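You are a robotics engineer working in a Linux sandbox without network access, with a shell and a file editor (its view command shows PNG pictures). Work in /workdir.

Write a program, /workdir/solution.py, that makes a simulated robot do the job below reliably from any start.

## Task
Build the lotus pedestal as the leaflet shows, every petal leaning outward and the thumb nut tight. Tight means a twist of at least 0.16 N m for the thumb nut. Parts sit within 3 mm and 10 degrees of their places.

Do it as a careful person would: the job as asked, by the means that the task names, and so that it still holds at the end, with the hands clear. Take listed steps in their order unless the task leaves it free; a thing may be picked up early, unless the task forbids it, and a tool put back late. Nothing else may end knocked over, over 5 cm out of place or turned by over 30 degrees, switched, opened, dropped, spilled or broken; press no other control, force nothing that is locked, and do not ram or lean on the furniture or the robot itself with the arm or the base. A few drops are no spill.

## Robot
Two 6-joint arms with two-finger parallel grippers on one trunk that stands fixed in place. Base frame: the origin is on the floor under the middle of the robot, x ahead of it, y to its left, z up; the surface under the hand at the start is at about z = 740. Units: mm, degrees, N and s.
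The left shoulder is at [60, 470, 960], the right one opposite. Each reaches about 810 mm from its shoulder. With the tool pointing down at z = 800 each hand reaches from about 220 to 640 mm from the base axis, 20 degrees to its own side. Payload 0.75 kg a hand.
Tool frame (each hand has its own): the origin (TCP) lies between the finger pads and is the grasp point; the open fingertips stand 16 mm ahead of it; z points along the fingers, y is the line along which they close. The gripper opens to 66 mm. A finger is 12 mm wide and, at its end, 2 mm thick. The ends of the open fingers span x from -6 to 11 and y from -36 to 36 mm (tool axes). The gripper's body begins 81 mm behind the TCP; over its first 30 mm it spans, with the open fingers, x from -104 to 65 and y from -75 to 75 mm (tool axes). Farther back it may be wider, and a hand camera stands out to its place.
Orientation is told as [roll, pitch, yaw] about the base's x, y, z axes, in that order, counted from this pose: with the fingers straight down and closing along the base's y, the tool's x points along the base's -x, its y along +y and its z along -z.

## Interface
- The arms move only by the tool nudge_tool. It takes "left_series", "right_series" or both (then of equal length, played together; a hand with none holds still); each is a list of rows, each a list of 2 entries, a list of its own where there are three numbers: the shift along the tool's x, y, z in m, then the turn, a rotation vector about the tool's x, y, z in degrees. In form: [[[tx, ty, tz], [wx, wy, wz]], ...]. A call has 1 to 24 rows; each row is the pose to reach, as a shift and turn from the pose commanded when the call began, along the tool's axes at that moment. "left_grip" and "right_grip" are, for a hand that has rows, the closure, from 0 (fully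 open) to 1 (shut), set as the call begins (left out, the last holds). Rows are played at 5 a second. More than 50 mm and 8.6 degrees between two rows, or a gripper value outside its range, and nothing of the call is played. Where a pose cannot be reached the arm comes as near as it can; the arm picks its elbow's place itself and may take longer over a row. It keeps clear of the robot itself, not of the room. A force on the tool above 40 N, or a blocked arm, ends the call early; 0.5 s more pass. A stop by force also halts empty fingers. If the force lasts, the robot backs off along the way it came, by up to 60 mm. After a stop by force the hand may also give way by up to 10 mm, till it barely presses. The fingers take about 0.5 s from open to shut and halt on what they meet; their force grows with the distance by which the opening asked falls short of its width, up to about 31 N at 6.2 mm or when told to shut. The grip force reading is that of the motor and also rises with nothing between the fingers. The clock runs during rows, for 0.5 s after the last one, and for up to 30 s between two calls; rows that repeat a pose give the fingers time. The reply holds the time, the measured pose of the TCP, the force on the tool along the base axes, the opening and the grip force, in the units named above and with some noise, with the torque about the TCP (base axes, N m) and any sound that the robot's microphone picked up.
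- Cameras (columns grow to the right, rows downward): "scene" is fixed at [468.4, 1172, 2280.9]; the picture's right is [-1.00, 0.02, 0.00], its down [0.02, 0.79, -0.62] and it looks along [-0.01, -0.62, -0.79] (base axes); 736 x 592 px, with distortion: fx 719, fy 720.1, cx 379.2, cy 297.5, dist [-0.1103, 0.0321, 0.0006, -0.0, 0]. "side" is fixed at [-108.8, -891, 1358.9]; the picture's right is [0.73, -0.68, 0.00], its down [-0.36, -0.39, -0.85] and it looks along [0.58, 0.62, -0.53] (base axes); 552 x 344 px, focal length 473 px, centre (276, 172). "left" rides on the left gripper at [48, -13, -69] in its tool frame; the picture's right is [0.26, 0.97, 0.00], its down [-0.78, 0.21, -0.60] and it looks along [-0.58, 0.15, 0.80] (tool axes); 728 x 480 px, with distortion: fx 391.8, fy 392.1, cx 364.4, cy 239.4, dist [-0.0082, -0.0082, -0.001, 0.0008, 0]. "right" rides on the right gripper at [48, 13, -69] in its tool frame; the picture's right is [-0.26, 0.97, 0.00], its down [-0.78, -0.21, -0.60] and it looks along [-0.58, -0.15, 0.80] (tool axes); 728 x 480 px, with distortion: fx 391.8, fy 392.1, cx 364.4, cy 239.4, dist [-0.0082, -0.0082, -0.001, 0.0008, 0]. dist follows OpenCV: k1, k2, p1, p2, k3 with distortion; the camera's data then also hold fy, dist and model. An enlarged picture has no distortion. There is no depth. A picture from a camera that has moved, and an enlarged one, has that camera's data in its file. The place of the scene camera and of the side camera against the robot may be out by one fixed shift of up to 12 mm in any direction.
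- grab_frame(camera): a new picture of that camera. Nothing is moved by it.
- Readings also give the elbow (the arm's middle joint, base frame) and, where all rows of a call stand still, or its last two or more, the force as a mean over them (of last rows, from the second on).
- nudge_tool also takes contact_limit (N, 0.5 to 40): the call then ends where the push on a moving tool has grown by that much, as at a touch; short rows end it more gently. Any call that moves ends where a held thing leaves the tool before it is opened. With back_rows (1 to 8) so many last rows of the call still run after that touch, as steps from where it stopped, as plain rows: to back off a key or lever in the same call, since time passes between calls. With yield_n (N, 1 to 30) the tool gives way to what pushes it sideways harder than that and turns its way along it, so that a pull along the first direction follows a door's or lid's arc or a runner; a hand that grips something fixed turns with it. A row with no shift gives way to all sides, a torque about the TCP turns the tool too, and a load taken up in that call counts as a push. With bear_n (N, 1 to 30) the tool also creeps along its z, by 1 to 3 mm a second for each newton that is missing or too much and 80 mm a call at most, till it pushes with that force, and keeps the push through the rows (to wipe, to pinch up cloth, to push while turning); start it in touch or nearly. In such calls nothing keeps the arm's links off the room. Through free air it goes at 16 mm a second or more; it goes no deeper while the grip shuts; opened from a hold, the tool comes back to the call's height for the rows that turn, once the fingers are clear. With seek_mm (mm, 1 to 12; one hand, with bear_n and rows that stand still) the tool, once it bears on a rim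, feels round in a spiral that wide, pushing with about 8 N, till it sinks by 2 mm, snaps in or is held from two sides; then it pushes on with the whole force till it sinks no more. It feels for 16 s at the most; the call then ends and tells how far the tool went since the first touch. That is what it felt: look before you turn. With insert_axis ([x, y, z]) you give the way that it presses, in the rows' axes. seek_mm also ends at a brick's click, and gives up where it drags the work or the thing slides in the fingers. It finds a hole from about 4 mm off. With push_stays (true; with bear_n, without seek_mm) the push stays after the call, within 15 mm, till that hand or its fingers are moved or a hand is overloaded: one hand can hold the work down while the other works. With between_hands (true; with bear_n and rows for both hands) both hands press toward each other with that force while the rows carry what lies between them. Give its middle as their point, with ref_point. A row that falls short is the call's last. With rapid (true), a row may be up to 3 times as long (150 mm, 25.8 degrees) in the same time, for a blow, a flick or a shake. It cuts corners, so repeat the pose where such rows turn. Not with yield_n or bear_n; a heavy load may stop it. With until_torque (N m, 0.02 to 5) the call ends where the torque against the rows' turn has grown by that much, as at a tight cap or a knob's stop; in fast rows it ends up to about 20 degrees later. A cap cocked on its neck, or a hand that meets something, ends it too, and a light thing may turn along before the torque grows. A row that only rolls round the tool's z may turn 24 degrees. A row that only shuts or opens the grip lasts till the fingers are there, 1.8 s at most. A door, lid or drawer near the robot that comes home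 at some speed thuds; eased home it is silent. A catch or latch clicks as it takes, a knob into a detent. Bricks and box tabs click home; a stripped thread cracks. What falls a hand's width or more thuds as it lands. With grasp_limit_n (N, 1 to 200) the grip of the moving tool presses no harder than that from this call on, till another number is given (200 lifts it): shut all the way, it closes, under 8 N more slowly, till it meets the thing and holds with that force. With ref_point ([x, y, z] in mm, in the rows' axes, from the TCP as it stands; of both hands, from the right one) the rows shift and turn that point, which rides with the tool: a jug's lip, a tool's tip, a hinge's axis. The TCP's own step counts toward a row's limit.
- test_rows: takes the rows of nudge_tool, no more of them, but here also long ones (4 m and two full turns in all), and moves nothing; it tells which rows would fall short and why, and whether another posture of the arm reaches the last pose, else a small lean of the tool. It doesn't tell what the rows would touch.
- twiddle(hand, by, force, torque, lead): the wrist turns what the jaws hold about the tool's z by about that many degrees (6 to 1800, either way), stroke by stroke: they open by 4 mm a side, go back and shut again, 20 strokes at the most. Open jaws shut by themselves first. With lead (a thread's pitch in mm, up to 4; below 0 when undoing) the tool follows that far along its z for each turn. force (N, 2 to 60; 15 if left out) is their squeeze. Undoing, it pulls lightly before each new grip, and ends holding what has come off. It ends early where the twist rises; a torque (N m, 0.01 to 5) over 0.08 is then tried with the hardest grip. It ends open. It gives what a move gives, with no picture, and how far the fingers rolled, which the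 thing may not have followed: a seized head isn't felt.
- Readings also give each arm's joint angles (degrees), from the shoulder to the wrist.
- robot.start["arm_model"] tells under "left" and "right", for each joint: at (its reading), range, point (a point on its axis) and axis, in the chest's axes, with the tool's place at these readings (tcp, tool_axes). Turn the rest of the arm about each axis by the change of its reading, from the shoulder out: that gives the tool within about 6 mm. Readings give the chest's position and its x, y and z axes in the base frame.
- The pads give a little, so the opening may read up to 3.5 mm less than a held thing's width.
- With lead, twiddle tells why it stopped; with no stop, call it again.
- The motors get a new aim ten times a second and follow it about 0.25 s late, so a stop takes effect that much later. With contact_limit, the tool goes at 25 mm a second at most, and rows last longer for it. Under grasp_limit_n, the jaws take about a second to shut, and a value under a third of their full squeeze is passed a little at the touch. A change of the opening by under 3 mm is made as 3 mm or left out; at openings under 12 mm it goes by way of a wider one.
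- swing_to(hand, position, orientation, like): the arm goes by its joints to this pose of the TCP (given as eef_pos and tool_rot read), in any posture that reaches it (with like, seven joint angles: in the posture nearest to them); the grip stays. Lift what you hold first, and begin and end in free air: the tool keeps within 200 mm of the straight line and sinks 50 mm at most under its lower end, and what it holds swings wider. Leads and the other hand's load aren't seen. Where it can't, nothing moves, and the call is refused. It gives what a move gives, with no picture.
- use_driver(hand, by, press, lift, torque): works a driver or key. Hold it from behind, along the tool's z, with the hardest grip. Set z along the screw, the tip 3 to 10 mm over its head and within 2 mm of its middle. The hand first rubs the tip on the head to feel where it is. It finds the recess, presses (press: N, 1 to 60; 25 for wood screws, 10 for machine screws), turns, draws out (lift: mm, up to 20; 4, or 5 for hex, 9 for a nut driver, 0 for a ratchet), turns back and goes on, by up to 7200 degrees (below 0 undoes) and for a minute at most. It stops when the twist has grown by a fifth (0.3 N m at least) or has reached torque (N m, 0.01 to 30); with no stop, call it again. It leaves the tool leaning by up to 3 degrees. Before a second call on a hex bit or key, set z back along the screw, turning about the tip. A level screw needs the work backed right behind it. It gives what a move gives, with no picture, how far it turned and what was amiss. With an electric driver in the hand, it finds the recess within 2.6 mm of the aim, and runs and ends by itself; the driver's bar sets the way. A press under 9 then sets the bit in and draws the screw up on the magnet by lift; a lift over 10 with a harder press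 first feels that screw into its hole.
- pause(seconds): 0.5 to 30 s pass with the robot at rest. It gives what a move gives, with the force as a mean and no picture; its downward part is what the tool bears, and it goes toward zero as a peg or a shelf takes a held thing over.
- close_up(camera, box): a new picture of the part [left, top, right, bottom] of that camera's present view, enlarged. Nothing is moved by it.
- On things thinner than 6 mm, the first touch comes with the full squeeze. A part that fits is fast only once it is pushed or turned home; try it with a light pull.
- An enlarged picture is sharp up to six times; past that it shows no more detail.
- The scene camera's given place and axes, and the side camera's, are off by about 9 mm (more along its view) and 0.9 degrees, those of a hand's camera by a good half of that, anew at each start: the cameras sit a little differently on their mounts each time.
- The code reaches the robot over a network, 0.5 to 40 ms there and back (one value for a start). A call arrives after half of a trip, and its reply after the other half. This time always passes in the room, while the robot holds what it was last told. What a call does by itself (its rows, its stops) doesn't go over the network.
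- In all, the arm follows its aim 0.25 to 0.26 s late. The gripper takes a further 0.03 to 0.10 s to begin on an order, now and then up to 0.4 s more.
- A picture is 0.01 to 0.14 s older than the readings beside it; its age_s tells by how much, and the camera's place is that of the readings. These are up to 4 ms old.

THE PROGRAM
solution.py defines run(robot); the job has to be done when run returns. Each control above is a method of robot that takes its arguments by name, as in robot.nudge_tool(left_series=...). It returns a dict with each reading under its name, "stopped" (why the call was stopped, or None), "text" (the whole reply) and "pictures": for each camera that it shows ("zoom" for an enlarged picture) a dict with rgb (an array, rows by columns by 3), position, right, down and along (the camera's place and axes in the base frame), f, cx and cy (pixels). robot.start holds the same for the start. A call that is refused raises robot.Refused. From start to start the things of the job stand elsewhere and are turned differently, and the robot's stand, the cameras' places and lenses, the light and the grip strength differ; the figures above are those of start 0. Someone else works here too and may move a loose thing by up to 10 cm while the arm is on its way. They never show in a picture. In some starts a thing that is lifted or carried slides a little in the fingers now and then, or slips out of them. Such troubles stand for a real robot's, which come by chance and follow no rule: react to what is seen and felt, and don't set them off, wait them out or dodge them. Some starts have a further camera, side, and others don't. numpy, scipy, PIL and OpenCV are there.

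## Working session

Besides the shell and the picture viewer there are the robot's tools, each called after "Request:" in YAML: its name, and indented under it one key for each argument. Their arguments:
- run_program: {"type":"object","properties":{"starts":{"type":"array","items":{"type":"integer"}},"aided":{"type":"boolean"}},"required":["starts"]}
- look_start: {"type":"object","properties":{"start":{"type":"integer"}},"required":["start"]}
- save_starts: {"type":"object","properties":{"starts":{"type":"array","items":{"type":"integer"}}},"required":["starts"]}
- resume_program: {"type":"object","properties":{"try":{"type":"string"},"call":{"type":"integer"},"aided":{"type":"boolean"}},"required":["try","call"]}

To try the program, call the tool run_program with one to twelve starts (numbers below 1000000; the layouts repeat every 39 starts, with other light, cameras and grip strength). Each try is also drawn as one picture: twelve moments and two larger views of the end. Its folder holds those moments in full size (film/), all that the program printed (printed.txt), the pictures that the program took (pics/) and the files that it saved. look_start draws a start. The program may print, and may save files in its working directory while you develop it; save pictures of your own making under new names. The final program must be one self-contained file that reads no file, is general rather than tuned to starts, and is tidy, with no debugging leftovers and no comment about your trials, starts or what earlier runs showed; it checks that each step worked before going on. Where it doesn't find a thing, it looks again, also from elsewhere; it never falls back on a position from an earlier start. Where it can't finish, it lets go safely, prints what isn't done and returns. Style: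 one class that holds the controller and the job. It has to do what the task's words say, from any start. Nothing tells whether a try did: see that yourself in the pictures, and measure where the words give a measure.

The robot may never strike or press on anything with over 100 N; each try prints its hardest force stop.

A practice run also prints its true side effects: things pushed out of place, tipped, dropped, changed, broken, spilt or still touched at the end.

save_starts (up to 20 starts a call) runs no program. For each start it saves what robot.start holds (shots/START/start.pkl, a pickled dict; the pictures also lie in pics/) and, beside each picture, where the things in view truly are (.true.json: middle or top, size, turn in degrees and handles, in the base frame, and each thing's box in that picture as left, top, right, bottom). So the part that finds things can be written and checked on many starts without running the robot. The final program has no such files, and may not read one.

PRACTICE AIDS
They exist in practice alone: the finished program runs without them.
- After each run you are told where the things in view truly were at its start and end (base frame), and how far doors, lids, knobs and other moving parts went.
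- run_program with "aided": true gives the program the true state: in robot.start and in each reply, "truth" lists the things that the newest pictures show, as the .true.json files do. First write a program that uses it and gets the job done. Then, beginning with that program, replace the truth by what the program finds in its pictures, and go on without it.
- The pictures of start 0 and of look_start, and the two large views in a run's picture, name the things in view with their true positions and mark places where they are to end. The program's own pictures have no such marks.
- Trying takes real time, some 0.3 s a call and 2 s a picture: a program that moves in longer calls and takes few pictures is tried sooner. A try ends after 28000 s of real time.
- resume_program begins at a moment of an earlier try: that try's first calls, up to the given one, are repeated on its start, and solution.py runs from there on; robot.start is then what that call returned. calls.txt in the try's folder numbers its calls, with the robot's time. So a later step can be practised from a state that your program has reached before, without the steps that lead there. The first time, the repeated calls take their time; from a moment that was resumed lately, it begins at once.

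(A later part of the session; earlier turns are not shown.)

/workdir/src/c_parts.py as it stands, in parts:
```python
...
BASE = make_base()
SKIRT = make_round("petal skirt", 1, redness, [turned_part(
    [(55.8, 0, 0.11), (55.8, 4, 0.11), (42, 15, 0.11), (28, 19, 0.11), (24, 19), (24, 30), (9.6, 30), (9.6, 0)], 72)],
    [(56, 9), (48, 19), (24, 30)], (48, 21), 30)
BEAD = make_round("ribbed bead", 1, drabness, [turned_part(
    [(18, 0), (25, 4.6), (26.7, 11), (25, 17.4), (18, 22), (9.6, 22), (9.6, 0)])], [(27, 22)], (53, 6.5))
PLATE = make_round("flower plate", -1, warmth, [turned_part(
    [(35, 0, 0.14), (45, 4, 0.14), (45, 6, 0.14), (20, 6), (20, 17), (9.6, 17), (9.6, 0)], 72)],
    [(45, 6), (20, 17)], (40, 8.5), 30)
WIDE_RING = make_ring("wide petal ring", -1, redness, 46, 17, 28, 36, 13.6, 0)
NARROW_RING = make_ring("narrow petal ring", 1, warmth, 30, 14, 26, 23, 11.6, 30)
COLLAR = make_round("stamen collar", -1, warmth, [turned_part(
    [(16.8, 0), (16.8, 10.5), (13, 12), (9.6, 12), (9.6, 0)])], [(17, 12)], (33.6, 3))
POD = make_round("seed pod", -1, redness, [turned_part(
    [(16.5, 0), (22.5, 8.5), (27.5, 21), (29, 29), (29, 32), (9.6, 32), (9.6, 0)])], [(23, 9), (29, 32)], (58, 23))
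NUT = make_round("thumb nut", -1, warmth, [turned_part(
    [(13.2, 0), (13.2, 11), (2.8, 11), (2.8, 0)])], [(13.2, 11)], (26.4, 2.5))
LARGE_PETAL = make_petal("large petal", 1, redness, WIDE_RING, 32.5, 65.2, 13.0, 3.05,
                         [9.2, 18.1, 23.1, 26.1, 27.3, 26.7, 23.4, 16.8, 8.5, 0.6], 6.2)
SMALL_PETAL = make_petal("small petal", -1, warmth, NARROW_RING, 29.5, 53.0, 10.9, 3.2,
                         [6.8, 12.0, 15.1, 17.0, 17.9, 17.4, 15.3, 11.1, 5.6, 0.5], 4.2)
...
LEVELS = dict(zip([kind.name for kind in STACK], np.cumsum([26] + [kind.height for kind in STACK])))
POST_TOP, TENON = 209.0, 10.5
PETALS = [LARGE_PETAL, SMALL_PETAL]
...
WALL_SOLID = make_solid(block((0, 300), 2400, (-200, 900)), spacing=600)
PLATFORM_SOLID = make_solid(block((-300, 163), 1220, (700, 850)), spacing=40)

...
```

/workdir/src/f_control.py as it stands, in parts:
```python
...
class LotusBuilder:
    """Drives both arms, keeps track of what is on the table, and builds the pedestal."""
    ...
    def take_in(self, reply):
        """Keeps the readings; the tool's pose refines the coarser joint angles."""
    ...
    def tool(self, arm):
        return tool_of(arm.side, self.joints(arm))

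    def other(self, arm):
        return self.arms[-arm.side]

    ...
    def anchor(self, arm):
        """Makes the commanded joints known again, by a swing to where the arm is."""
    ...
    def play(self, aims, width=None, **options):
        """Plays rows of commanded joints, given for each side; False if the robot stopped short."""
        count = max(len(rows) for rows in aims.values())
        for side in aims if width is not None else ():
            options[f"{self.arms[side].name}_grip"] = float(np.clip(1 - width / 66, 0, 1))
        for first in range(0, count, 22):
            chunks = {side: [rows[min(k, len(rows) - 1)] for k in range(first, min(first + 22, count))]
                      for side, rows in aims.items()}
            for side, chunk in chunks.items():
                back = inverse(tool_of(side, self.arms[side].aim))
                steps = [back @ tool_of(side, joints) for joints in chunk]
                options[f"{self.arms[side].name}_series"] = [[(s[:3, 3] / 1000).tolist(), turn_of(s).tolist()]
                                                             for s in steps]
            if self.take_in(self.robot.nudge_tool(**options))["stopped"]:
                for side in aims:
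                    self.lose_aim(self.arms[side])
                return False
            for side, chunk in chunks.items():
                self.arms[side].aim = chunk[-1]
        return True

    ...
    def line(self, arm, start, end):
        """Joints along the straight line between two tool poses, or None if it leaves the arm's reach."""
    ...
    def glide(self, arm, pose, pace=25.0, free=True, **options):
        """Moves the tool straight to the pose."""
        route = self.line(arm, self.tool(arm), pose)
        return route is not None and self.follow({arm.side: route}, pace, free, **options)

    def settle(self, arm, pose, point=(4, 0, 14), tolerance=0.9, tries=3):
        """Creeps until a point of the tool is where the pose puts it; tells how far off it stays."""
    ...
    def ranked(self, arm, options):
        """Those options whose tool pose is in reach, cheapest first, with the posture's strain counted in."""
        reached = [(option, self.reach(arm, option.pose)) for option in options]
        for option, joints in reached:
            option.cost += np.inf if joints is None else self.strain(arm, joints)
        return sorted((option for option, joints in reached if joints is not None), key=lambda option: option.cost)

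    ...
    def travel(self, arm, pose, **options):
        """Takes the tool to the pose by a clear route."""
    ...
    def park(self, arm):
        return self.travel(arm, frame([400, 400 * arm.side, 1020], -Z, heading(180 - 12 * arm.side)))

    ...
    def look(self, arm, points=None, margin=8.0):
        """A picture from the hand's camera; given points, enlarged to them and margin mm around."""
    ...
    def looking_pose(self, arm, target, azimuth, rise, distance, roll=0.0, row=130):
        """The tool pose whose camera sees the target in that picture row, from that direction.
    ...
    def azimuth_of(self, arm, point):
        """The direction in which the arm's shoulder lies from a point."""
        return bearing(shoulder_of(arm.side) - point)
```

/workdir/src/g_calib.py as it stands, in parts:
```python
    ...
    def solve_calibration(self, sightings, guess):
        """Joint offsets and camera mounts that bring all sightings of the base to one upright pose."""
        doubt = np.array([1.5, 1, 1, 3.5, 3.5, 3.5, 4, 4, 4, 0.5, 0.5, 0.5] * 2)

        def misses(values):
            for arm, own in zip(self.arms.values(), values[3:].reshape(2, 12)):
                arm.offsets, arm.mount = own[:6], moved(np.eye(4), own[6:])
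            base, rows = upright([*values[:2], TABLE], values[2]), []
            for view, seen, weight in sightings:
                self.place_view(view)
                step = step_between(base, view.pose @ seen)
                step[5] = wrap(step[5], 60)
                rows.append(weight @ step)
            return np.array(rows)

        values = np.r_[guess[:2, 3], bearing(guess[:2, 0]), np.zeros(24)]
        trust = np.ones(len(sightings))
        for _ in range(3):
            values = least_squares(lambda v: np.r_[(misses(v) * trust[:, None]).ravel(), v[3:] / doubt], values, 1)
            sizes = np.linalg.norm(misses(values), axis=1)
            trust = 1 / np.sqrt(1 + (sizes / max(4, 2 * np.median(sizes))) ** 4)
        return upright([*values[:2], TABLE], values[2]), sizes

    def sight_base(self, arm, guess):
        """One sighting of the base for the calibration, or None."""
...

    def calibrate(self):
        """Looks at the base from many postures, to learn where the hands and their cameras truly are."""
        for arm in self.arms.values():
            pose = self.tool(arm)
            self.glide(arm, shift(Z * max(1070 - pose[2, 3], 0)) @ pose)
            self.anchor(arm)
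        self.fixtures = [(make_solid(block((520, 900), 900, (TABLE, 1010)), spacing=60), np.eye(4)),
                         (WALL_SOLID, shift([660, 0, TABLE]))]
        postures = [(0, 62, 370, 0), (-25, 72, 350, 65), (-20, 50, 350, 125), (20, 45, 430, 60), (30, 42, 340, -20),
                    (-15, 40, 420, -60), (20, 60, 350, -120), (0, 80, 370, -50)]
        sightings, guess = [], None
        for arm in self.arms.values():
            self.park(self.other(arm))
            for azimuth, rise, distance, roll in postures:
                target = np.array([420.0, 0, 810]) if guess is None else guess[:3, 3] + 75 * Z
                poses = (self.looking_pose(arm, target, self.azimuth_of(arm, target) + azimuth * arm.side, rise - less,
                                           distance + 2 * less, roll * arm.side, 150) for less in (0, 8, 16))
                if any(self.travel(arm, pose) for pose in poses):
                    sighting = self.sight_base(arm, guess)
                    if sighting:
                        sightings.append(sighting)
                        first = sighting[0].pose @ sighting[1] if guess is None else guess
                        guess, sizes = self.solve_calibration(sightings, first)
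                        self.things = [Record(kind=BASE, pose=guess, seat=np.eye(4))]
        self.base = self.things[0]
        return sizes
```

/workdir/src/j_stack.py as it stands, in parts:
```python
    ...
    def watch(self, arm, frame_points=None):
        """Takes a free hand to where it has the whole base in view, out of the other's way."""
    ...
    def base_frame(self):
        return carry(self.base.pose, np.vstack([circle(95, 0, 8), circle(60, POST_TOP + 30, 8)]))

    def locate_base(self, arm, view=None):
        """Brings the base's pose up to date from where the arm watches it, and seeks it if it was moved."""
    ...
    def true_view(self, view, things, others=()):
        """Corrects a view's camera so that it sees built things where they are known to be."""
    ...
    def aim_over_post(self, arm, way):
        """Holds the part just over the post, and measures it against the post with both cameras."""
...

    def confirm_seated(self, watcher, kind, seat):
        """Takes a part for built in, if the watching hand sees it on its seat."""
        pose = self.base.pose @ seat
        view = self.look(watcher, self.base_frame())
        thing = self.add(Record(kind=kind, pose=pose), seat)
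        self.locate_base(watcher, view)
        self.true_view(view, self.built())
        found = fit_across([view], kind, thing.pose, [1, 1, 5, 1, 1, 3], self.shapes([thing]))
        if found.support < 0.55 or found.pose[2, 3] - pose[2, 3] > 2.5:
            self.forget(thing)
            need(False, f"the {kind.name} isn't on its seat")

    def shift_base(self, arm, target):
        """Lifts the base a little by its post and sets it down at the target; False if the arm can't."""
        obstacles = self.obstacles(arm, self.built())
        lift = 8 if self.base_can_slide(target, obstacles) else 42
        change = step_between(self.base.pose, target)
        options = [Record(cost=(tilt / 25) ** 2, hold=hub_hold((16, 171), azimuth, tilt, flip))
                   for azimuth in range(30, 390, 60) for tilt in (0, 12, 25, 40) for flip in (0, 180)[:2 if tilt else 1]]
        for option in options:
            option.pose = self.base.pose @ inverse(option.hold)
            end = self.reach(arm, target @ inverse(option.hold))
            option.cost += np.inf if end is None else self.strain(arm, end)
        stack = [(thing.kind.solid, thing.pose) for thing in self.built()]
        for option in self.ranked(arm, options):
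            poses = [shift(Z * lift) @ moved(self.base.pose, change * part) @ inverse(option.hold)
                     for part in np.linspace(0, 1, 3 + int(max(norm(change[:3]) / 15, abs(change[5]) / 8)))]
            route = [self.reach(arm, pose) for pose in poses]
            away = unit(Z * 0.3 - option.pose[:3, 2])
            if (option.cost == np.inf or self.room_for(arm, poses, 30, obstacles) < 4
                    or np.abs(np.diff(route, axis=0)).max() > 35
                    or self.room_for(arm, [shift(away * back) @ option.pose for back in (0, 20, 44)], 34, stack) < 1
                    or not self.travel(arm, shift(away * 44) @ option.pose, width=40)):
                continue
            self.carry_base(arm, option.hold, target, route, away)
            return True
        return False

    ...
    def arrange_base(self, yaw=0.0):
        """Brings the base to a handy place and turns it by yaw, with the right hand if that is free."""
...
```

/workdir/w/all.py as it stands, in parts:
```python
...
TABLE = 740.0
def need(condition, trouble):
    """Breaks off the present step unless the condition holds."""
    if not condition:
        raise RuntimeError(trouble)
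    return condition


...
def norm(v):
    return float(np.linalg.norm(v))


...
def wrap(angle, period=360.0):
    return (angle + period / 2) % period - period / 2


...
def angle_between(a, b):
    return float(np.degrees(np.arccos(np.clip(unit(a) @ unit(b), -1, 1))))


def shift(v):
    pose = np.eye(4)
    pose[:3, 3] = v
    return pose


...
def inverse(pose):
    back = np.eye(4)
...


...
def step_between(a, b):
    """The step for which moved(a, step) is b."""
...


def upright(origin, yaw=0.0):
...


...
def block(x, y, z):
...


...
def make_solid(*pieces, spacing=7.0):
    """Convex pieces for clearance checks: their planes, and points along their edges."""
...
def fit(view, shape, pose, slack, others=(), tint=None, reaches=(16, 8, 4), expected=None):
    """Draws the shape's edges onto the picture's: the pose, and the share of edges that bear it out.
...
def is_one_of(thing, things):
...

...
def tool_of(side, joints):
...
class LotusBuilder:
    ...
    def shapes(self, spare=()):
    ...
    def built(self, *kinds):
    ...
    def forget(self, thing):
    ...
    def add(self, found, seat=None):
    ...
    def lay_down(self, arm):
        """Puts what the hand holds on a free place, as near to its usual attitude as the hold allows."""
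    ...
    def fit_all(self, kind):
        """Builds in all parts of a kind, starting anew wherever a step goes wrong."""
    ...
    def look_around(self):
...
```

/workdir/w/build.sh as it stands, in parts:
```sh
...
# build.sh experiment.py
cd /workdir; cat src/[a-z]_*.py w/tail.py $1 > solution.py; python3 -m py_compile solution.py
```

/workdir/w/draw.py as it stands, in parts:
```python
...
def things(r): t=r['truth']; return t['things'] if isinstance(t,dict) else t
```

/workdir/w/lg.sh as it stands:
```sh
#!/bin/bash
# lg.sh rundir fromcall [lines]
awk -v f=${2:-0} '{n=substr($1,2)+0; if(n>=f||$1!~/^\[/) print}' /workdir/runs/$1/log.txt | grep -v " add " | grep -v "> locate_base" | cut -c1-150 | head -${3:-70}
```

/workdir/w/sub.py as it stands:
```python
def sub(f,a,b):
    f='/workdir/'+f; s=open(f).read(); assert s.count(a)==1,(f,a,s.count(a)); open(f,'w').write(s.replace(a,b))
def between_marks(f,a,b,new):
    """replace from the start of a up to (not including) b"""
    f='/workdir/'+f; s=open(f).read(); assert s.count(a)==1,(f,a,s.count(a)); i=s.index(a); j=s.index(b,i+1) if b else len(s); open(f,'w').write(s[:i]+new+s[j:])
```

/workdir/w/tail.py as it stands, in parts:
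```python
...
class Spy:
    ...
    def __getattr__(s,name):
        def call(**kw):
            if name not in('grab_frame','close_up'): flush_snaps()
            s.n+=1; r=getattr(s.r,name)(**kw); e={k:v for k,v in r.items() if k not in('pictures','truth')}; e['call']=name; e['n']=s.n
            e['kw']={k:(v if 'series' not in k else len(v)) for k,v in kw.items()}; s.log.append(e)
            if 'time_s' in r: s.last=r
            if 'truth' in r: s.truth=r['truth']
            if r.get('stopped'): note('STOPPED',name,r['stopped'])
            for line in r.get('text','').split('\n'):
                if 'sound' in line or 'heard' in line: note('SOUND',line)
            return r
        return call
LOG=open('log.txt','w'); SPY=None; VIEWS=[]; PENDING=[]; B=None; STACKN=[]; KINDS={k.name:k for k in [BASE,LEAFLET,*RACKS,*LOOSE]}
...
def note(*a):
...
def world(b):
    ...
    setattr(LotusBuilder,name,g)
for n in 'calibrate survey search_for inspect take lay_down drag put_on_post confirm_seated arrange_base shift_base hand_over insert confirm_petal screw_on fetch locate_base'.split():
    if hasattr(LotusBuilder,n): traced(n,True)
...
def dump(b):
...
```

```bash
cd /workdir && cat > /tmp/e2.py <<'EOF'
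exec(open('/workdir/w/sub.py').read())
sub('src/c_parts.py','block((-300, 163), 1220, (700, 850))','block((-300, 177), 1220, (700, 864))')
sub('src/f_control.py','''            if self.take_in(self.robot.nudge_tool(**options))["stopped"]:
''','''            reply = self.take_in(self.robot.nudge_tool(**options))
            if reply["stopped"] or "out of reach" in reply["text"]:
''')
between_marks('src/g_calib.py','    def calibrate(self):',None,'''    def tour_base(self):
        """Sights the base from many postures of both arms; tells whether it stood still meanwhile."""
        postures = [(0, 62, 370, 0), (-25, 72, 350, 65), (-20, 50, 350, 125), (20, 45, 430, 60), (30, 42, 340, -20),
                    (-15, 40, 420, -60), (20, 60, 350, -120), (0, 80, 370, -50)]
        sightings, guess = [], None
        for arm in self.arms.values():
            self.park(self.other(arm))
            for azimuth, rise, distance, roll in postures:
                target = np.array([420.0, 0, 810]) if guess is None else guess[:3, 3] + 75 * Z
                poses = (self.looking_pose(arm, target, self.azimuth_of(arm, target) + azimuth * arm.side, rise - less,
                                           distance + 2 * less, roll * arm.side, 150) for less in (0, 8, 16))
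                sighting = any(self.travel(arm, pose) for pose in poses) and self.sight_base(arm, guess)
                if sighting:
                    sightings.append(sighting)
                    guess = self.solve_calibration(sightings, sighting[0].pose @ sighting[1] if guess is None else guess)
                    self.things = [Record(kind=BASE, pose=guess, seat=np.eye(4))]
        if any(sum(view.side == side for view, _, _ in sightings) < 5 for side in self.arms):
            return False
        first, seen, _ = sightings[0]
        arm = self.arms[first.side]
        self.park(self.other(arm))
        last = self.travel(arm, tool_of(arm.side, first.read + arm.offsets)) and self.sight_base(arm, guess)
        change = step_between(first.pose @ seen, last[0].pose @ last[1]) if last else np.full(6, np.inf)
        return norm(change[:3]) < 6 and abs(wrap(change[5], 60)) < 2

    def calibrate(self):
        """Learns from views of the base where the hands and their cameras truly are."""
        for arm in self.arms.values():
            pose = self.tool(arm)
            self.glide(arm, shift(Z * max(1070 - pose[2, 3], 0)) @ pose)
            self.anchor(arm)
        self.fixtures = [(make_solid(block((520, 900), 900, (TABLE, 1010)), spacing=60), np.eye(4)),
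                         (WALL_SOLID, shift([660, 0, TABLE]))]
        need(any(self.tour_base() for _ in range(4)), "the base isn't to be seen standing still")
        self.base = self.things[0]
''')
sub('src/g_calib.py','''        return upright([*values[:2], TABLE], values[2]), sizes''','''        return upright([*values[:2], TABLE], values[2])''')
between_marks('src/j_stack.py','    def confirm_seated(self','    def shift_base(','''    def confirm_seated(self, watcher, kind, seat):
        """Takes a part for built in, if the watching hand sees it on its seat."""
        view = self.look(watcher, self.base_frame())
        thing = self.add(Record(kind=kind, pose=self.base.pose @ seat), seat)
        self.locate_base(watcher, view)
        self.true_view(view, self.built())
        fits = [fit(view, kind.shape, shift(Z * rise) @ thing.pose, [1, 1, 2, 1, 1, 3], self.shapes([thing]), None, (8, 4))
                for rise in np.arange(0, POST_TOP - seat[2, 3], 4)]
        found = max(fits, key=lambda match: match.support + 0.1 * (match is fits[0]))
        if found.support < 0.45 or found.pose[2, 3] - thing.pose[2, 3] > 2.5:
            self.forget(thing)
            need(False, f"the {kind.name} isn't on its seat")

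''')
open('/workdir/src/l_nut.py','w').write('''
    # ------------------------------------------------------------ the thumb nut

    def screw_on(self, arm):
        """Sets the held nut on the stud and turns it down until it is tight."""
        load, watcher = arm.load, self.other(arm)
        if angle_between(load.hold[:3, 2], -Z) > 6 or norm(load.hold[:2, 3]) > 3:
            return self.lay_down(arm)
        self.locate_base(watcher, self.watch(watcher))
        seats = [upright(Z * LEVELS[NUT.name], yaw) for yaw in range(0, 360, 15)]
        options = [Record(cost=0.0, seat=seat, pose=self.base.pose @ shift(Z * 30) @ seat @ inverse(load.hold))
                   for seat in seats]
        way = need(self.ranked(arm, options), "the stud is out of reach")[0]
        self.aim_over_post(arm, way)
        on_stud = self.base.pose @ shift(Z * (POST_TOP - way.seat[2, 3])) @ way.seat @ inverse(load.hold)
        self.glide(arm, shift(Z * 4) @ on_stud)
        self.settle(arm, shift(Z * 4) @ on_stud, load.hold[:3, 3], 0.7, 4)
        self.glide(arm, shift(-Z * 6) @ on_stud, 4, free=False)
        self.turn_nut(arm, watcher)
''')
EOF
python3 /tmp/e2.py
sed -i "s/for n in 'calibrate survey/for n in 'calibrate tour_base survey/" w/tail.py
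python3 - <<'EOF'
exec(open('/workdir/w/sub.py').read())
sub('w/tail.py',"            if r.get('stopped'): note('STOPPED',name,r['stopped'])\n","            if r.get('stopped'): note('STOPPED',name,r['stopped'])\n            for line in r.get('text','').split('\\n'):\n                if 'out of reach' in line: note('SHORT',line[-110:])\n")
EOF
cat > w/x3.py <<'EOF'
PATIENCE=8
START=int(os.getcwd().split('start')[-1])
def turn_nut(self,arm,watcher):
    CHECK[SPY.n]=world(self); dump(self); raise KeyboardInterrupt
LotusBuilder.turn_nut=turn_nut
def experiment(b):
    b.look_around()
    for kind in (SKIRT,BEAD,PLATE,WIDE_RING): b.fit_all(kind)
    b.arrange_base()
    try:
        for kind in (LARGE_PETAL,NARROW_RING,COLLAR,SMALL_PETAL,POD,NUT):
            if START<4 or not is_one_of(kind,PETALS): b.fit_all(kind)
    except KeyboardInterrupt: pass
    CHECK[SPY.n]=world(b)
EOF
bash w/build.sh w/x3.py
```

```text
(no output)
```

Request:
run_program:
  starts: [0,1,4,5]
  aided: true

```text
start 0: the program ran to its end; ended at 487 s after 315 calls; force stops 0; side effects: lotus large is still touched; picture: runs/018_start0/film.png
truly, at the start (base frame, mm): pedestal base middle [421.0, -49.0, 844.0], turned 85.0 degrees; petal skirt middle [459.0, 117.0, 755.0], turned -80.0 degrees; ribbed bead middle [318.0, 150.0, 751.0], turned -112.0 degrees; flower plate middle [428.0, -215.0, 748.0], turned -106.0 degrees; wide petal ring middle [460.0, -337.0, 754.0], turned 94.0 degrees; narrow petal ring middle [389.0, 254.0, 753.0], turned 179.0 degrees; stamen collar middle [325.0, -241.0, 746.0], turned -163.0 degrees; seed pod middle [642.0, -602.0, 757.0], turned -84.0 degrees; large petal middle [717.0, 190.0, 746.0], turned -80.0 degrees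; large petal middle [727.0, 291.0, 773.0], turned 22.0 degrees; large petal middle [385.0, 415.0, 746.0], turned 79.0 degrees; large petal middle [492.0, 269.0, 746.0], turned -12.0 degrees; large petal middle [720.0, 379.0, 746.0], turned -79.0 degrees; large petal middle [507.0, 475.0, 746.0], turned 54.0 degrees; small petal middle [597.0, -334.0, 777.0], turned -172.0 degrees; small petal middle [461.0, -551.0, 746.0], turned -101.0 degrees
truly, at the end (base frame, mm): pedestal base middle [385.0, -73.0, 844.0], turned 84.0 degrees; petal skirt middle [386.0, -73.0, 781.0], turned -126.0 degrees; ribbed bead middle [385.0, -73.0, 807.0], turned 168.0 degrees; flower plate middle [386.0, -72.0, 826.0], turned -157.0 degrees; wide petal ring middle [384.0, -73.0, 849.0], turned 84.0 degrees; narrow petal ring middle [389.0, 254.0, 753.0], turned 179.0 degrees; stamen collar middle [325.0, -241.0, 746.0], turned -163.0 degrees; seed pod middle [642.0, -602.0, 757.0], turned -84.0 degrees; large petal middle [717.0, 190.0, 746.0], turned -80.0 degrees; large petal middle [727.0, 291.0, 773.0], turned 22.0 degrees; large petal middle [331.0, -95.0, 874.0], turned -156.0 degrees; large petal middle [492.0, 269.0, 746.0], turned -12.0 degrees; large petal middle [720.0, 379.0, 746.0], turned -79.0 degrees; large petal middle [337.0, -91.0, 900.0], turned -156.0 degrees; small petal middle [597.0, -334.0, 777.0], turned -172.0 degrees; small petal middle [461.0, -551.0, 746.0], turned -101.0 degrees
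gave up: the large petal missed its slot
built 4 calls 315 sim 487.2 real 848 cpu 51

start 1: the program ran to its end; ended at 984 s after 578 calls; force stops 0; side effects: none; picture: runs/018_start1/film.png
truly, at the start (base frame, mm): pedestal base middle [390.0, 21.0, 844.0], turned -82.0 degrees; petal skirt middle [469.0, 263.0, 755.0], turned 95.0 degrees; ribbed bead middle [345.0, 282.0, 751.0], turned -124.0 degrees; flower plate middle [471.0, -141.0, 748.0], turned -89.0 degrees; wide petal ring middle [452.0, -293.0, 754.0], turned -88.0 degrees; narrow petal ring middle [361.0, 182.0, 753.0], turned 175.0 degrees; stamen collar middle [399.0, -430.0, 746.0], turned -173.0 degrees; seed pod middle [541.0, -507.0, 757.0], turned 174.0 degrees; large petal middle [721.0, 389.0, 746.0], turned -83.0 degrees; large petal middle [566.0, 538.0, 746.0], turned 13.0 degrees; large petal middle [385.0, 414.0, 746.0], turned 27.0 degrees; large petal middle [466.0, 401.0, 746.0], turned -94.0 degrees; large petal middle [707.0, 307.0, 746.0], turned 80.0 degrees; large petal middle [377.0, 509.0, 746.0], turned -97.0 degrees; small petal middle [528.0, -264.0, 746.0], turned 105.0 degrees; small petal middle [368.0, -209.0, 746.0], turned -104.0 degrees
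truly, at the end (base frame, mm): pedestal base middle [381.0, -41.0, 844.0], turned 80.0 degrees; petal skirt middle [382.0, -40.0, 781.0], turned -105.0 degrees; ribbed bead middle [382.0, -41.0, 807.0], turned 100.0 degrees; flower plate middle [382.0, -41.0, 826.0], turned 143.0 degrees; wide petal ring middle [381.0, -41.0, 849.0], turned 137.0 degrees; narrow petal ring middle [361.0, 182.0, 753.0], turned 175.0 degrees; stamen collar middle [399.0, -430.0, 746.0], turned -173.0 degrees; seed pod middle [541.0, -507.0, 757.0], turned 174.0 degrees; large petal middle [328.0, -56.0, 872.0], turned -163.0 degrees; large petal middle [341.0, -3.0, 872.0], turned 137.0 degrees; large petal middle [394.0, 13.0, 872.0], turned 77.0 degrees; large petal middle [422.0, -79.0, 872.0], turned -43.0 degrees; large petal middle [707.0, 344.0, 746.0], turned 94.0 degrees; large petal middle [434.0, -24.0, 872.0], turned 17.0 degrees; small petal middle [528.0, -264.0, 746.0], turned 105.0 degrees; small petal middle [368.0, -209.0, 746.0], turned -104.0 degrees
gave up: the large petal isn't where it was
built 9 calls 578 sim 984.0 real 1597 cpu 97

start 4: the program ran to its end; ended at 496 s after 345 calls; force stops 0; side effects: lotus nut is still touched; picture: runs/018_start4/film.png
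truly, at the start (base frame, mm): pedestal base middle [450.0, 10.0, 844.0], turned -60.0 degrees; petal skirt middle [413.0, 210.0, 755.0], turned -124.0 degrees; ribbed bead middle [373.0, 356.0, 751.0], turned -19.0 degrees; flower plate middle [471.0, -170.0, 748.0], turned -93.0 degrees; wide petal ring middle [468.0, -303.0, 754.0], turned -74.0 degrees; narrow petal ring middle [425.0, 523.0, 753.0], turned -67.0 degrees; stamen collar middle [367.0, -148.0, 746.0], turned -98.0 degrees; seed pod middle [438.0, -423.0, 757.0], turned 137.0 degrees; large petal middle [499.0, 398.0, 746.0], turned 27.0 degrees; large petal middle [542.0, 534.0, 746.0], turned 180.0 degrees; large petal middle [574.0, 274.0, 781.0], turned 180.0 degrees; large petal middle [634.0, 522.0, 746.0], turned 165.0 degrees; large petal middle [711.0, 415.0, 746.0], turned -100.0 degrees; large petal middle [711.0, 288.0, 746.0], turned 44.0 degrees; small petal middle [350.0, -279.0, 746.0], turned -8.0 degrees; small petal middle [700.0, -306.0, 746.0], turned -105.0 degrees
truly, at the end (base frame, mm): pedestal base middle [384.0, -30.0, 844.0], turned -60.0 degrees; petal skirt middle [385.0, -30.0, 781.0], turned 180.0 degrees; ribbed bead middle [385.0, -30.0, 807.0], turned -140.0 degrees; flower plate middle [384.0, -30.0, 826.0], turned -137.0 degrees; wide petal ring middle [384.0, -30.0, 849.0], turned -120.0 degrees; narrow petal ring middle [384.0, -30.0, 876.0], turned -180.0 degrees; stamen collar middle [384.0, -30.0, 895.0], turned -133.0 degrees; seed pod middle [384.0, -30.0, 917.0], turned 135.0 degrees; large petal middle [499.0, 398.0, 746.0], turned 27.0 degrees; large petal middle [542.0, 534.0, 746.0], turned 180.0 degrees; large petal middle [574.0, 274.0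, 781.0], turned 180.0 degrees; large petal middle [634.0, 522.0, 746.0], turned 165.0 degrees; large petal middle [711.0, 415.0, 746.0], turned -100.0 degrees; large petal middle [711.0, 288.0, 746.0], turned 44.0 degrees; small petal middle [350.0, -279.0, 746.0], turned -8.0 degrees; small petal middle [700.0, -306.0, 746.0], turned -105.0 degrees
built 7 calls 345 sim 495.7 real 760 cpu 57

start 5: the program ran to its end; ended at 385 s after 221 calls; force stops 0; side effects: none; picture: runs/018_start5/film.png
truly, at the start (base frame, mm): pedestal base middle [462.0, 65.0, 844.0], turned -110.0 degrees; petal skirt middle [456.0, 240.0, 755.0], turned -179.0 degrees; ribbed bead middle [702.0, 596.0, 751.0], turned 71.0 degrees; flower plate middle [519.0, -116.0, 748.0], turned -84.0 degrees; wide petal ring middle [507.0, -231.0, 754.0], turned -87.0 degrees; narrow petal ring middle [455.0, 404.0, 753.0], turned 10.0 degrees; stamen collar middle [383.0, -354.0, 746.0], turned -60.0 degrees; seed pod middle [474.0, -357.0, 757.0], turned -111.0 degrees; large petal middle [549.0, 450.0, 746.0], turned -128.0 degrees; large petal middle [427.0, 491.0, 746.0], turned -91.0 degrees; large petal middle [585.0, 327.0, 781.0], turned 174.0 degrees; large petal middle [733.0, 488.0, 746.0], turned -88.0 degrees; large petal middle [520.0, 561.0, 746.0], turned -74.0 degrees; large petal middle [780.0, 369.0, 774.0], turned 17.0 degrees; small petal middle [419.0, -93.0, 746.0], turned 130.0 degrees; small petal middle [770.0, -402.0, 746.0], turned 77.0 degrees
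truly, at the end (base frame, mm): pedestal base middle [461.0, 68.0, 844.0], turned -110.0 degrees; petal skirt middle [461.0, 69.0, 781.0], turned -152.0 degrees; ribbed bead middle [461.0, 67.0, 807.0], turned -3.0 degrees; flower plate middle [462.0, 67.0, 826.0], turned -32.0 degrees; wide petal ring middle [461.0, 68.0, 849.0], turned 10.0 degrees; narrow petal ring middle [455.0, 404.0, 753.0], turned 10.0 degrees; stamen collar middle [383.0, -354.0, 746.0], turned -60.0 degrees; seed pod middle [474.0, -357.0, 757.0], turned -111.0 degrees; large petal middle [549.0, 450.0, 746.0], turned -128.0 degrees; large petal middle [427.0, 491.0, 746.0], turned -91.0 degrees; large petal middle [585.0, 327.0, 781.0], turned 174.0 degrees; large petal middle [733.0, 488.0, 746.0], turned -88.0 degrees; large petal middle [520.0, 561.0, 746.0], turned -74.0 degrees; large petal middle [780.0, 369.0, 774.0], turned 17.0 degrees; small petal middle [419.0, -93.0, 746.0], turned 130.0 degrees; small petal middle [770.0, -402.0, 746.0], turned 77.0 degrees
gave up: the base isn't where it was
built 4 calls 221 sim 384.7 real 602 cpu 84
```

```bash
cd /workdir; bash w/lg.sh 018_start0 185 90
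```

```text
[185 295s]   grip right -> 35.80
[187 296s] > fetch large petal
[187 296s]  > inspect left large petal@[381.5 388.6 745.0]
[189 299s]  plan_petal_grasp left -> {width=54.51 style=(0,0,0) cost=0.49 opening=66 room=10.00}
[189 299s]  > take left large petal@[382.1 388.3 745.0] {width=54.51 style=(0,0,0) cost=0.49 opening=66 room=10.00}
[194 306s]   settle left -> 1.08
[195 307s]   settle left -> 0.60
[196 309s]   grip left -> 52.80
[198 310s]   measure_load left -> 0.81 [1.0 0.2 -1.1 -1.0 0.1 0.3]
[198 310s] > hand_over left
[198 310s]  meeting left -> ([427.9 -14.9 1040.7 61.5 103.7 4.6],{width=6.43 style=(0,180) cost=0.01})
[203 322s]  measure_load left -> 0.80 [1.4 -0.1 -0.1 0.2 -0.6 0.2]
[207 326s]  settle right -> 0.71
[208 327s]  grip right -> 5.50
[209 329s]  grip left -> 64.70
[211 331s]  grip left -> 64.70
[212 331s]  measure_load right -> 0.80 [0.3 -0.6 -0.3 1.2 -0.3 1.5]
[212 331s] > insert right
[220 346s]  true_view view218 -> 0.79
[220 346s]  true_view view220 -> 0.80
[220 346s]  true_view view218 -> 0.86
[220 346s]  true_view view220 -> 0.85
[220 346s]  measure_load right -> 0.63 [0.7 -2.2 -1.7 0.2 0.0 0.5]
[225 350s]  settle right -> 1.11
[226 352s]  lower right -> -0.80
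[227 352s]  true_view view227 -> 0.80
[227 352s]  measure_load right -> 0.55 [-0.5 -0.0 0.4 1.4 2.4 0.7]
[228 353s]  grip right -> 21.40
[229 354s]  > confirm_petal left large petal [-36.0 -0.1 109.0 0.0 0.0 -179.8]
[230 354s]   true_view view230 -> 0.69
[230 354s]   !! confirm_petal RuntimeError("the large petal isn't down in its slot")
[230 354s] > fetch large petal
[230 354s]  > inspect left large petal@[491.1 452.9 745.6]
[232 358s]  plan_petal_grasp left -> {width=54.51 style=(0,0,0) cost=0.43 opening=66 room=10.00}
[232 358s]  > take left large petal@[491.9 454.1 745.5] {width=54.51 style=(0,0,0) cost=0.43 opening=66 room=10.00}
[235 362s]   settle left -> 0.88
[237 364s]   settle left -> 0.96
[238 365s]   grip left -> 52.80
[240 367s]   measure_load left -> 0.81 [-0.2 -0.0 -1.6 -1.6 -0.0 -0.3]
[240 367s] > hand_over left
[240 367s]  meeting left -> ([374.1 80.5 994.6 82.4 113.4 -35.2],{width=6.43 style=(0,180) cost=0.01})
[244 377s]  measure_load left -> 0.81 [1.3 0.6 -0.1 0.4 -0.5 -0.1]
[248 381s]  settle right -> 1.36
[249 382s]  grip right -> 5.60
[250 383s]  grip left -> 64.60
[252 386s]  grip left -> 64.60
[253 386s]  measure_load right -> 0.85 [-0.9 -2.2 -1.9 1.4 -0.6 -0.6]
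[253 386s] > insert right
[261 399s]  true_view view259 -> 0.78
[261 399s]  true_view view261 -> 0.74
[261 399s]  true_view view259 -> 0.81
[261 399s]  true_view view261 -> 0.76
[261 399s]  measure_load right -> 0.69 [-0.4 1.5 -2.1 0.9 0.4 -0.4]
[266 404s]  settle right -> 1.73
[271 419s]  lower right -> 9.78
[272 419s]  true_view view272 -> 0.21
[272 419s]  measure_load right -> 0.60 [-2.4 -0.4 0.5 -2.1 -1.0 0.6]
[273 421s]  !! insert RuntimeError('the large petal missed its slot')
[273 421s] > insert right
[282 432s]  true_view view280 -> 0.67
[282 432s]  true_view view282 -> 0.72
[282 432s]  true_view view280 -> 0.76
[282 432s]  true_view view282 -> 0.82
[282 432s]  measure_load right -> 0.64 [0.7 -0.9 -0.1 1.6 0.4 -0.2]
[287 437s]  settle right -> 2.09
[293 454s]  lower right -> 8.82
[294 454s]  true_view view294 -> 0.72
[294 454s]  measure_load right -> 0.18 [0.0 0.0 0.0 0.0 0.0 0.0]
[295 455s]  !! insert RuntimeError('the large petal missed its slot')
[295 455s] > insert right
[303 466s]  true_view view301 -> 0.75
[303 466s]  true_view view303 -> 0.77
[303 466s]  true_view view301 -> 0.82
[303 466s]  true_view view303 -> 0.82
[303 466s]  measure_load right -> 0.68 [0.6 0.6 -1.1 0.3 -0.4 -0.4]
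[308 470s]  settle right -> 1.16
[313 486s]  lower right -> 9.69
[314 486s]  true_view view314 -> 0.78
[314 486s]  measure_load right -> 0.58 [0.4 3.5 1.7 1.2 0.5 -1.7]
[315 487s]  !! insert RuntimeError('the large petal missed its slot')
```

```bash
cd /workdir && python3 w/mont.py w/a.png 2 1.0 runs/018_start0/d0218.jpg runs/018_start0/d0220.jpg runs/018_start0/d0227.jpg runs/018_start0/d0230.jpg
```

```text
(no output)
```

View /workdir/w/a.png

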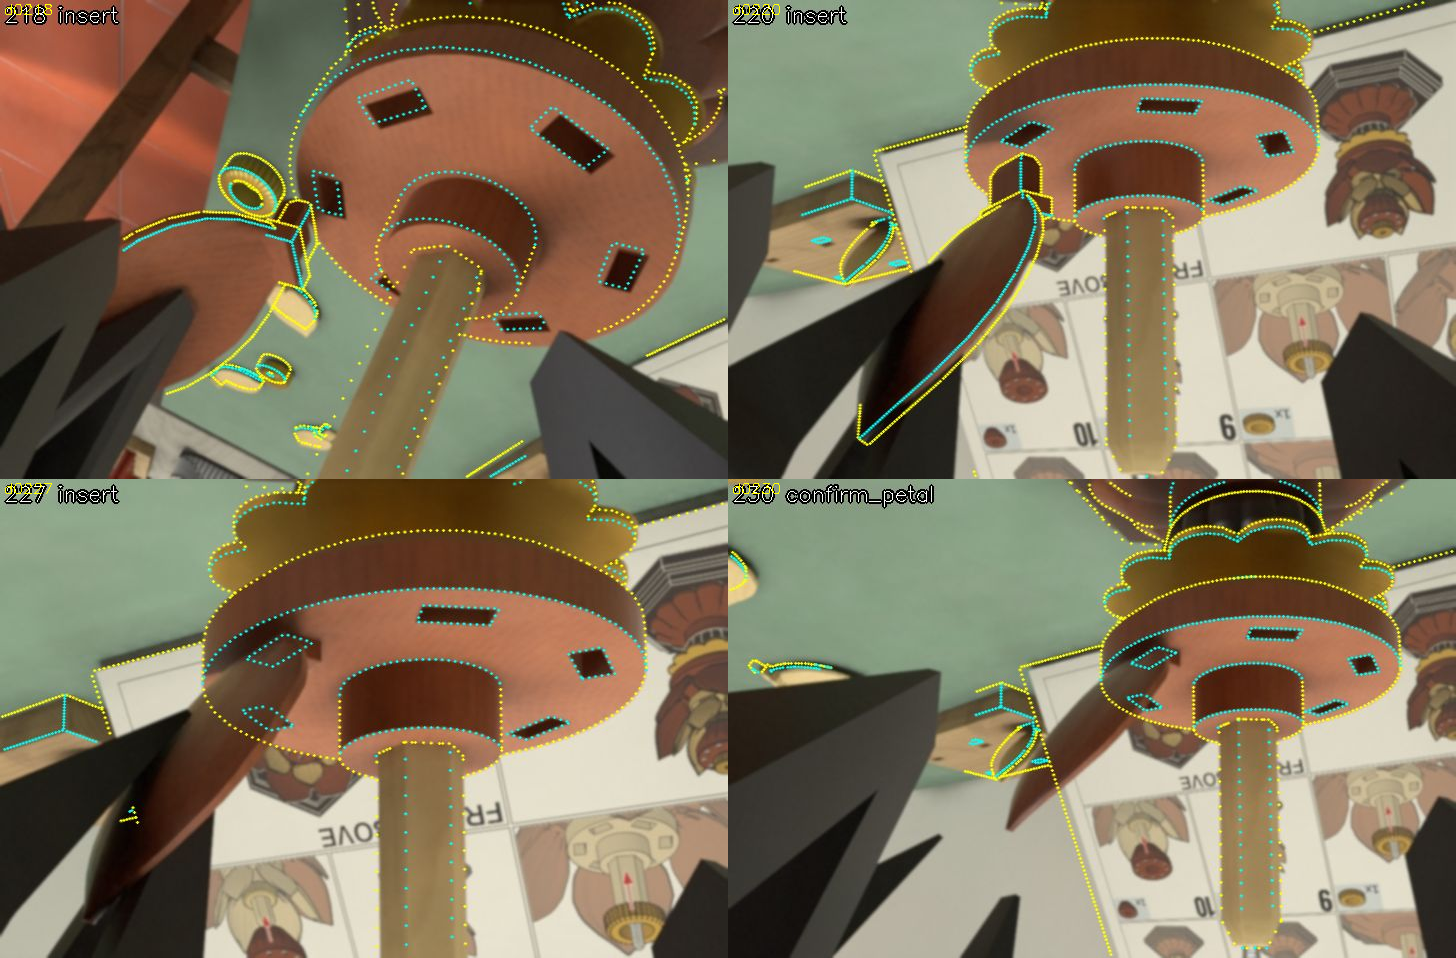

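```bash
cd /workdir && bash w/lg.sh 018_start1 180 400 | grep -v "true_view\|grip \|meeting" | awk 'NR>=1' | tail -105 | cut -c1-135
```

```text
[341 544s]  > confirm_petal left large petal [-17.7 31.4 109.0 0.0 0.0 119.4]
[342 544s] > fetch large petal
[342 544s]  > arrange_base -135
[344 549s]   > shift_base right [382.2 -42.5 740.0 0.0 0.0 -98.3]
[348 555s]    settle right -> 1.14
[357 576s]  > inspect left large petal@[538.1 530.0 747.3]
[359 580s]  plan_petal_grasp left -> {width=54.51 style=(0,0,0) cost=0.03 opening=66 room=10.00}
[359 580s]  > take left large petal@[538.9 530.1 747.5] {width=54.51 style=(0,0,0) cost=0.03 opening=66 room=10.00}
[362 584s]   settle left -> 0.55
[364 585s]   settle left -> 2.26
[367 588s]   measure_load left -> 0.82 [1.4 1.0 0.6 -1.0 0.1 0.5]
[367 588s] > hand_over left
[370 596s]  measure_load left -> 0.85 [1.0 0.1 -0.1 0.1 -0.2 -0.1]
[374 600s]  settle right -> 2.04
[379 605s]  measure_load right -> 0.84 [0.0 -2.1 -0.7 1.4 -0.5 0.7]
[379 605s] > insert right
[387 619s]  measure_load right -> 0.74 [1.3 1.7 -1.9 0.7 1.0 0.3]
[390 622s]  settle right -> 0.31
[391 624s]  lower right -> 0.28
[392 624s]  measure_load right -> 0.55 [-1.8 -0.4 2.0 1.0 2.2 -1.1]
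[394 627s]  > confirm_petal left large petal [17.6 -31.4 109.0 0.0 0.0 -60.8]
[395 627s] > fetch large petal
[395 627s]  > inspect left large petal@[701.2 276.7 745.9]
[398 638s]  plan_petal_grasp left -> None
[398 638s]  > drag left large petal@[703.1 276.3 745.9]
[398 638s]   !! drag RuntimeError('the large petal can be neither gripped nor drawn out')
[398 638s] > fetch large petal
[398 638s]  > inspect left large petal@[718.4 415.9 746.7]
[400 640s]  plan_petal_grasp left -> {width=58.77 style=(-57,-40,180) cost=6.08 opening=66 room=0.78}
[400 640s]  > take left large petal@[717.8 415.4 747.0] {width=58.77 style=(-57,-40,180) cost=6.08 opening=66 room=0.78}
[403 643s]   settle left -> 0.44
[404 644s]   settle left -> 0.97
[407 648s] > fetch large petal
[407 648s]  > inspect left large petal@[717.8 415.1 747.0]
[411 654s]   identify_afresh large petal@[717.8 415.1 747.0] -> large petal@[690.2 389.3 748.6]
[411 654s]  plan_petal_grasp left -> None
[411 654s]  > drag left large petal@[690.2 389.3 748.6]
[414 664s]   settle left -> 0.88
[418 673s] > fetch large petal
[418 673s]  > inspect left large petal@[600.9 549.7 748.6]
[422 678s]   identify_afresh large petal@[600.9 549.7 748.6] -> large petal@[600.9 549.7 748.6] cpu 3
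[422 678s]   !! inspect RuntimeError("the large petal isn't where it was")
[422 678s] > fetch large petal
[422 678s]  > inspect left large petal@[704.1 478.9 746.9]
[424 684s]  plan_petal_grasp left -> {width=58.77 style=(-57,-28,180) cost=5.31 opening=66 room=1.26}
[424 684s]  > take left large petal@[704.3 478.4 746.7] {width=58.77 style=(-57,-28,180) cost=5.31 opening=66 room=1.26}
[430 696s]   settle left -> 3.04
[432 698s]   settle left -> 1.64
[435 701s]   measure_load left -> 0.88 [-4.4 2.6 -1.1 4.2 1.6 -5.2]
[435 701s] > hand_over left
[439 713s]  measure_load left -> 0.87 [-0.1 -0.5 -0.9 1.0 1.5 0.7]
[442 716s]  settle right -> 0.79
[447 720s]  measure_load right -> 0.89 [0.3 2.4 -1.5 -1.3 -0.8 -1.1]
[447 720s] > insert right
[457 742s]  measure_load right -> 0.63 [1.3 -2.3 0.4 -0.1 -0.6 -0.3]
[462 746s]  settle right -> 1.81
[468 762s]  lower right -> -1.20
[469 762s]  measure_load right -> 0.79 [-1.6 1.8 0.6 0.7 -0.1 0.7]
[471 765s]  > confirm_petal left large petal [36.0 -0.9 109.0 0.0 0.0 -1.5]
[472 765s] > fetch large petal
[472 765s]  > arrange_base -60
[474 769s]   > shift_base right [384.4 -43.4 740.0 0.0 0.0 -159.9]
[477 775s]    settle right -> 1.24
[484 788s]  > inspect left large petal@[702.8 275.2 745.2]
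[488 795s]   identify_afresh large petal@[702.8 275.2 745.2] -> large petal@[700.7 265.1 745.9]
[488 795s]  plan_petal_grasp left -> None
[488 795s]  > drag left large petal@[700.7 265.1 745.9]
[490 800s]   settle left -> 1.23
[494 811s] > fetch large petal
[494 811s]  > inspect left large petal@[601.7 485.5 745.9]
[498 816s]   identify_afresh large petal@[601.7 485.5 745.9] -> large petal@[601.7 485.5 745.9] cpu 4
[498 816s]   !! inspect RuntimeError("the large petal isn't where it was")
[498 816s] > fetch large petal
[498 816s]  > search_for large petal
[498 816s]   > survey left 30.40
[516 851s]  > inspect left large petal@[698.7 276.5 746.3]
[519 858s]  plan_petal_grasp left -> None
[519 858s]  > drag left large petal@[698.9 276.6 746.4]
[521 861s]   settle left -> 0.68
[525 872s] > fetch large petal
[525 872s]  > inspect left large petal@[609.9 497.0 746.4]
[529 877s]   identify_afresh large petal@[609.9 497.0 746.4] -> large petal@[609.9 497.0 746.4] cpu 3
[529 877s]   !! inspect RuntimeError("the large petal isn't where it was")
[529 877s] > fetch large petal
[529 877s]  > search_for large petal
[529 877s]   > survey left -44.83
[547 910s]  > inspect left large petal@[699.9 288.0 746.0]
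[552 922s]   identify_afresh large petal@[699.9 287.9 746.4] -> large petal@[699.9 287.9 746.4]
[552 922s]  plan_petal_grasp left -> None
[552 922s]  > drag left large petal@[699.9 287.9 746.4]
[555 930s]   settle left -> 1.12
[559 940s] > fetch large petal
[559 940s]  > inspect left large petal@[610.7 488.3 746.4]
[563 946s]   identify_afresh large petal@[610.7 488.3 746.4] -> large petal@[610.7 488.3 746.4] cpu 5
[563 946s]   !! inspect RuntimeError("the large petal isn't where it was")
[563 946s] > fetch large petal
[563 946s]  > inspect left large petal@[676.3 331.3 748.6]
[567 958s]   identify_afresh large petal@[676.3 331.3 748.6] -> large petal@[698.2 299.3 746.0]
[567 958s]  plan_petal_grasp left -> None
[567 958s]  > drag left large petal@[698.2 299.3 746.0]
[570 968s]   settle left -> 0.75
[574 979s] > fetch large petal
[574 979s]  > inspect left large petal@[609.1 499.7 746.0]
[578 984s]   identify_afresh large petal@[609.1 499.7 746.0] -> large petal@[609.1 499.7 746.0] cpu 3
[578 984s]   !! inspect RuntimeError("the large petal isn't where it was")
```

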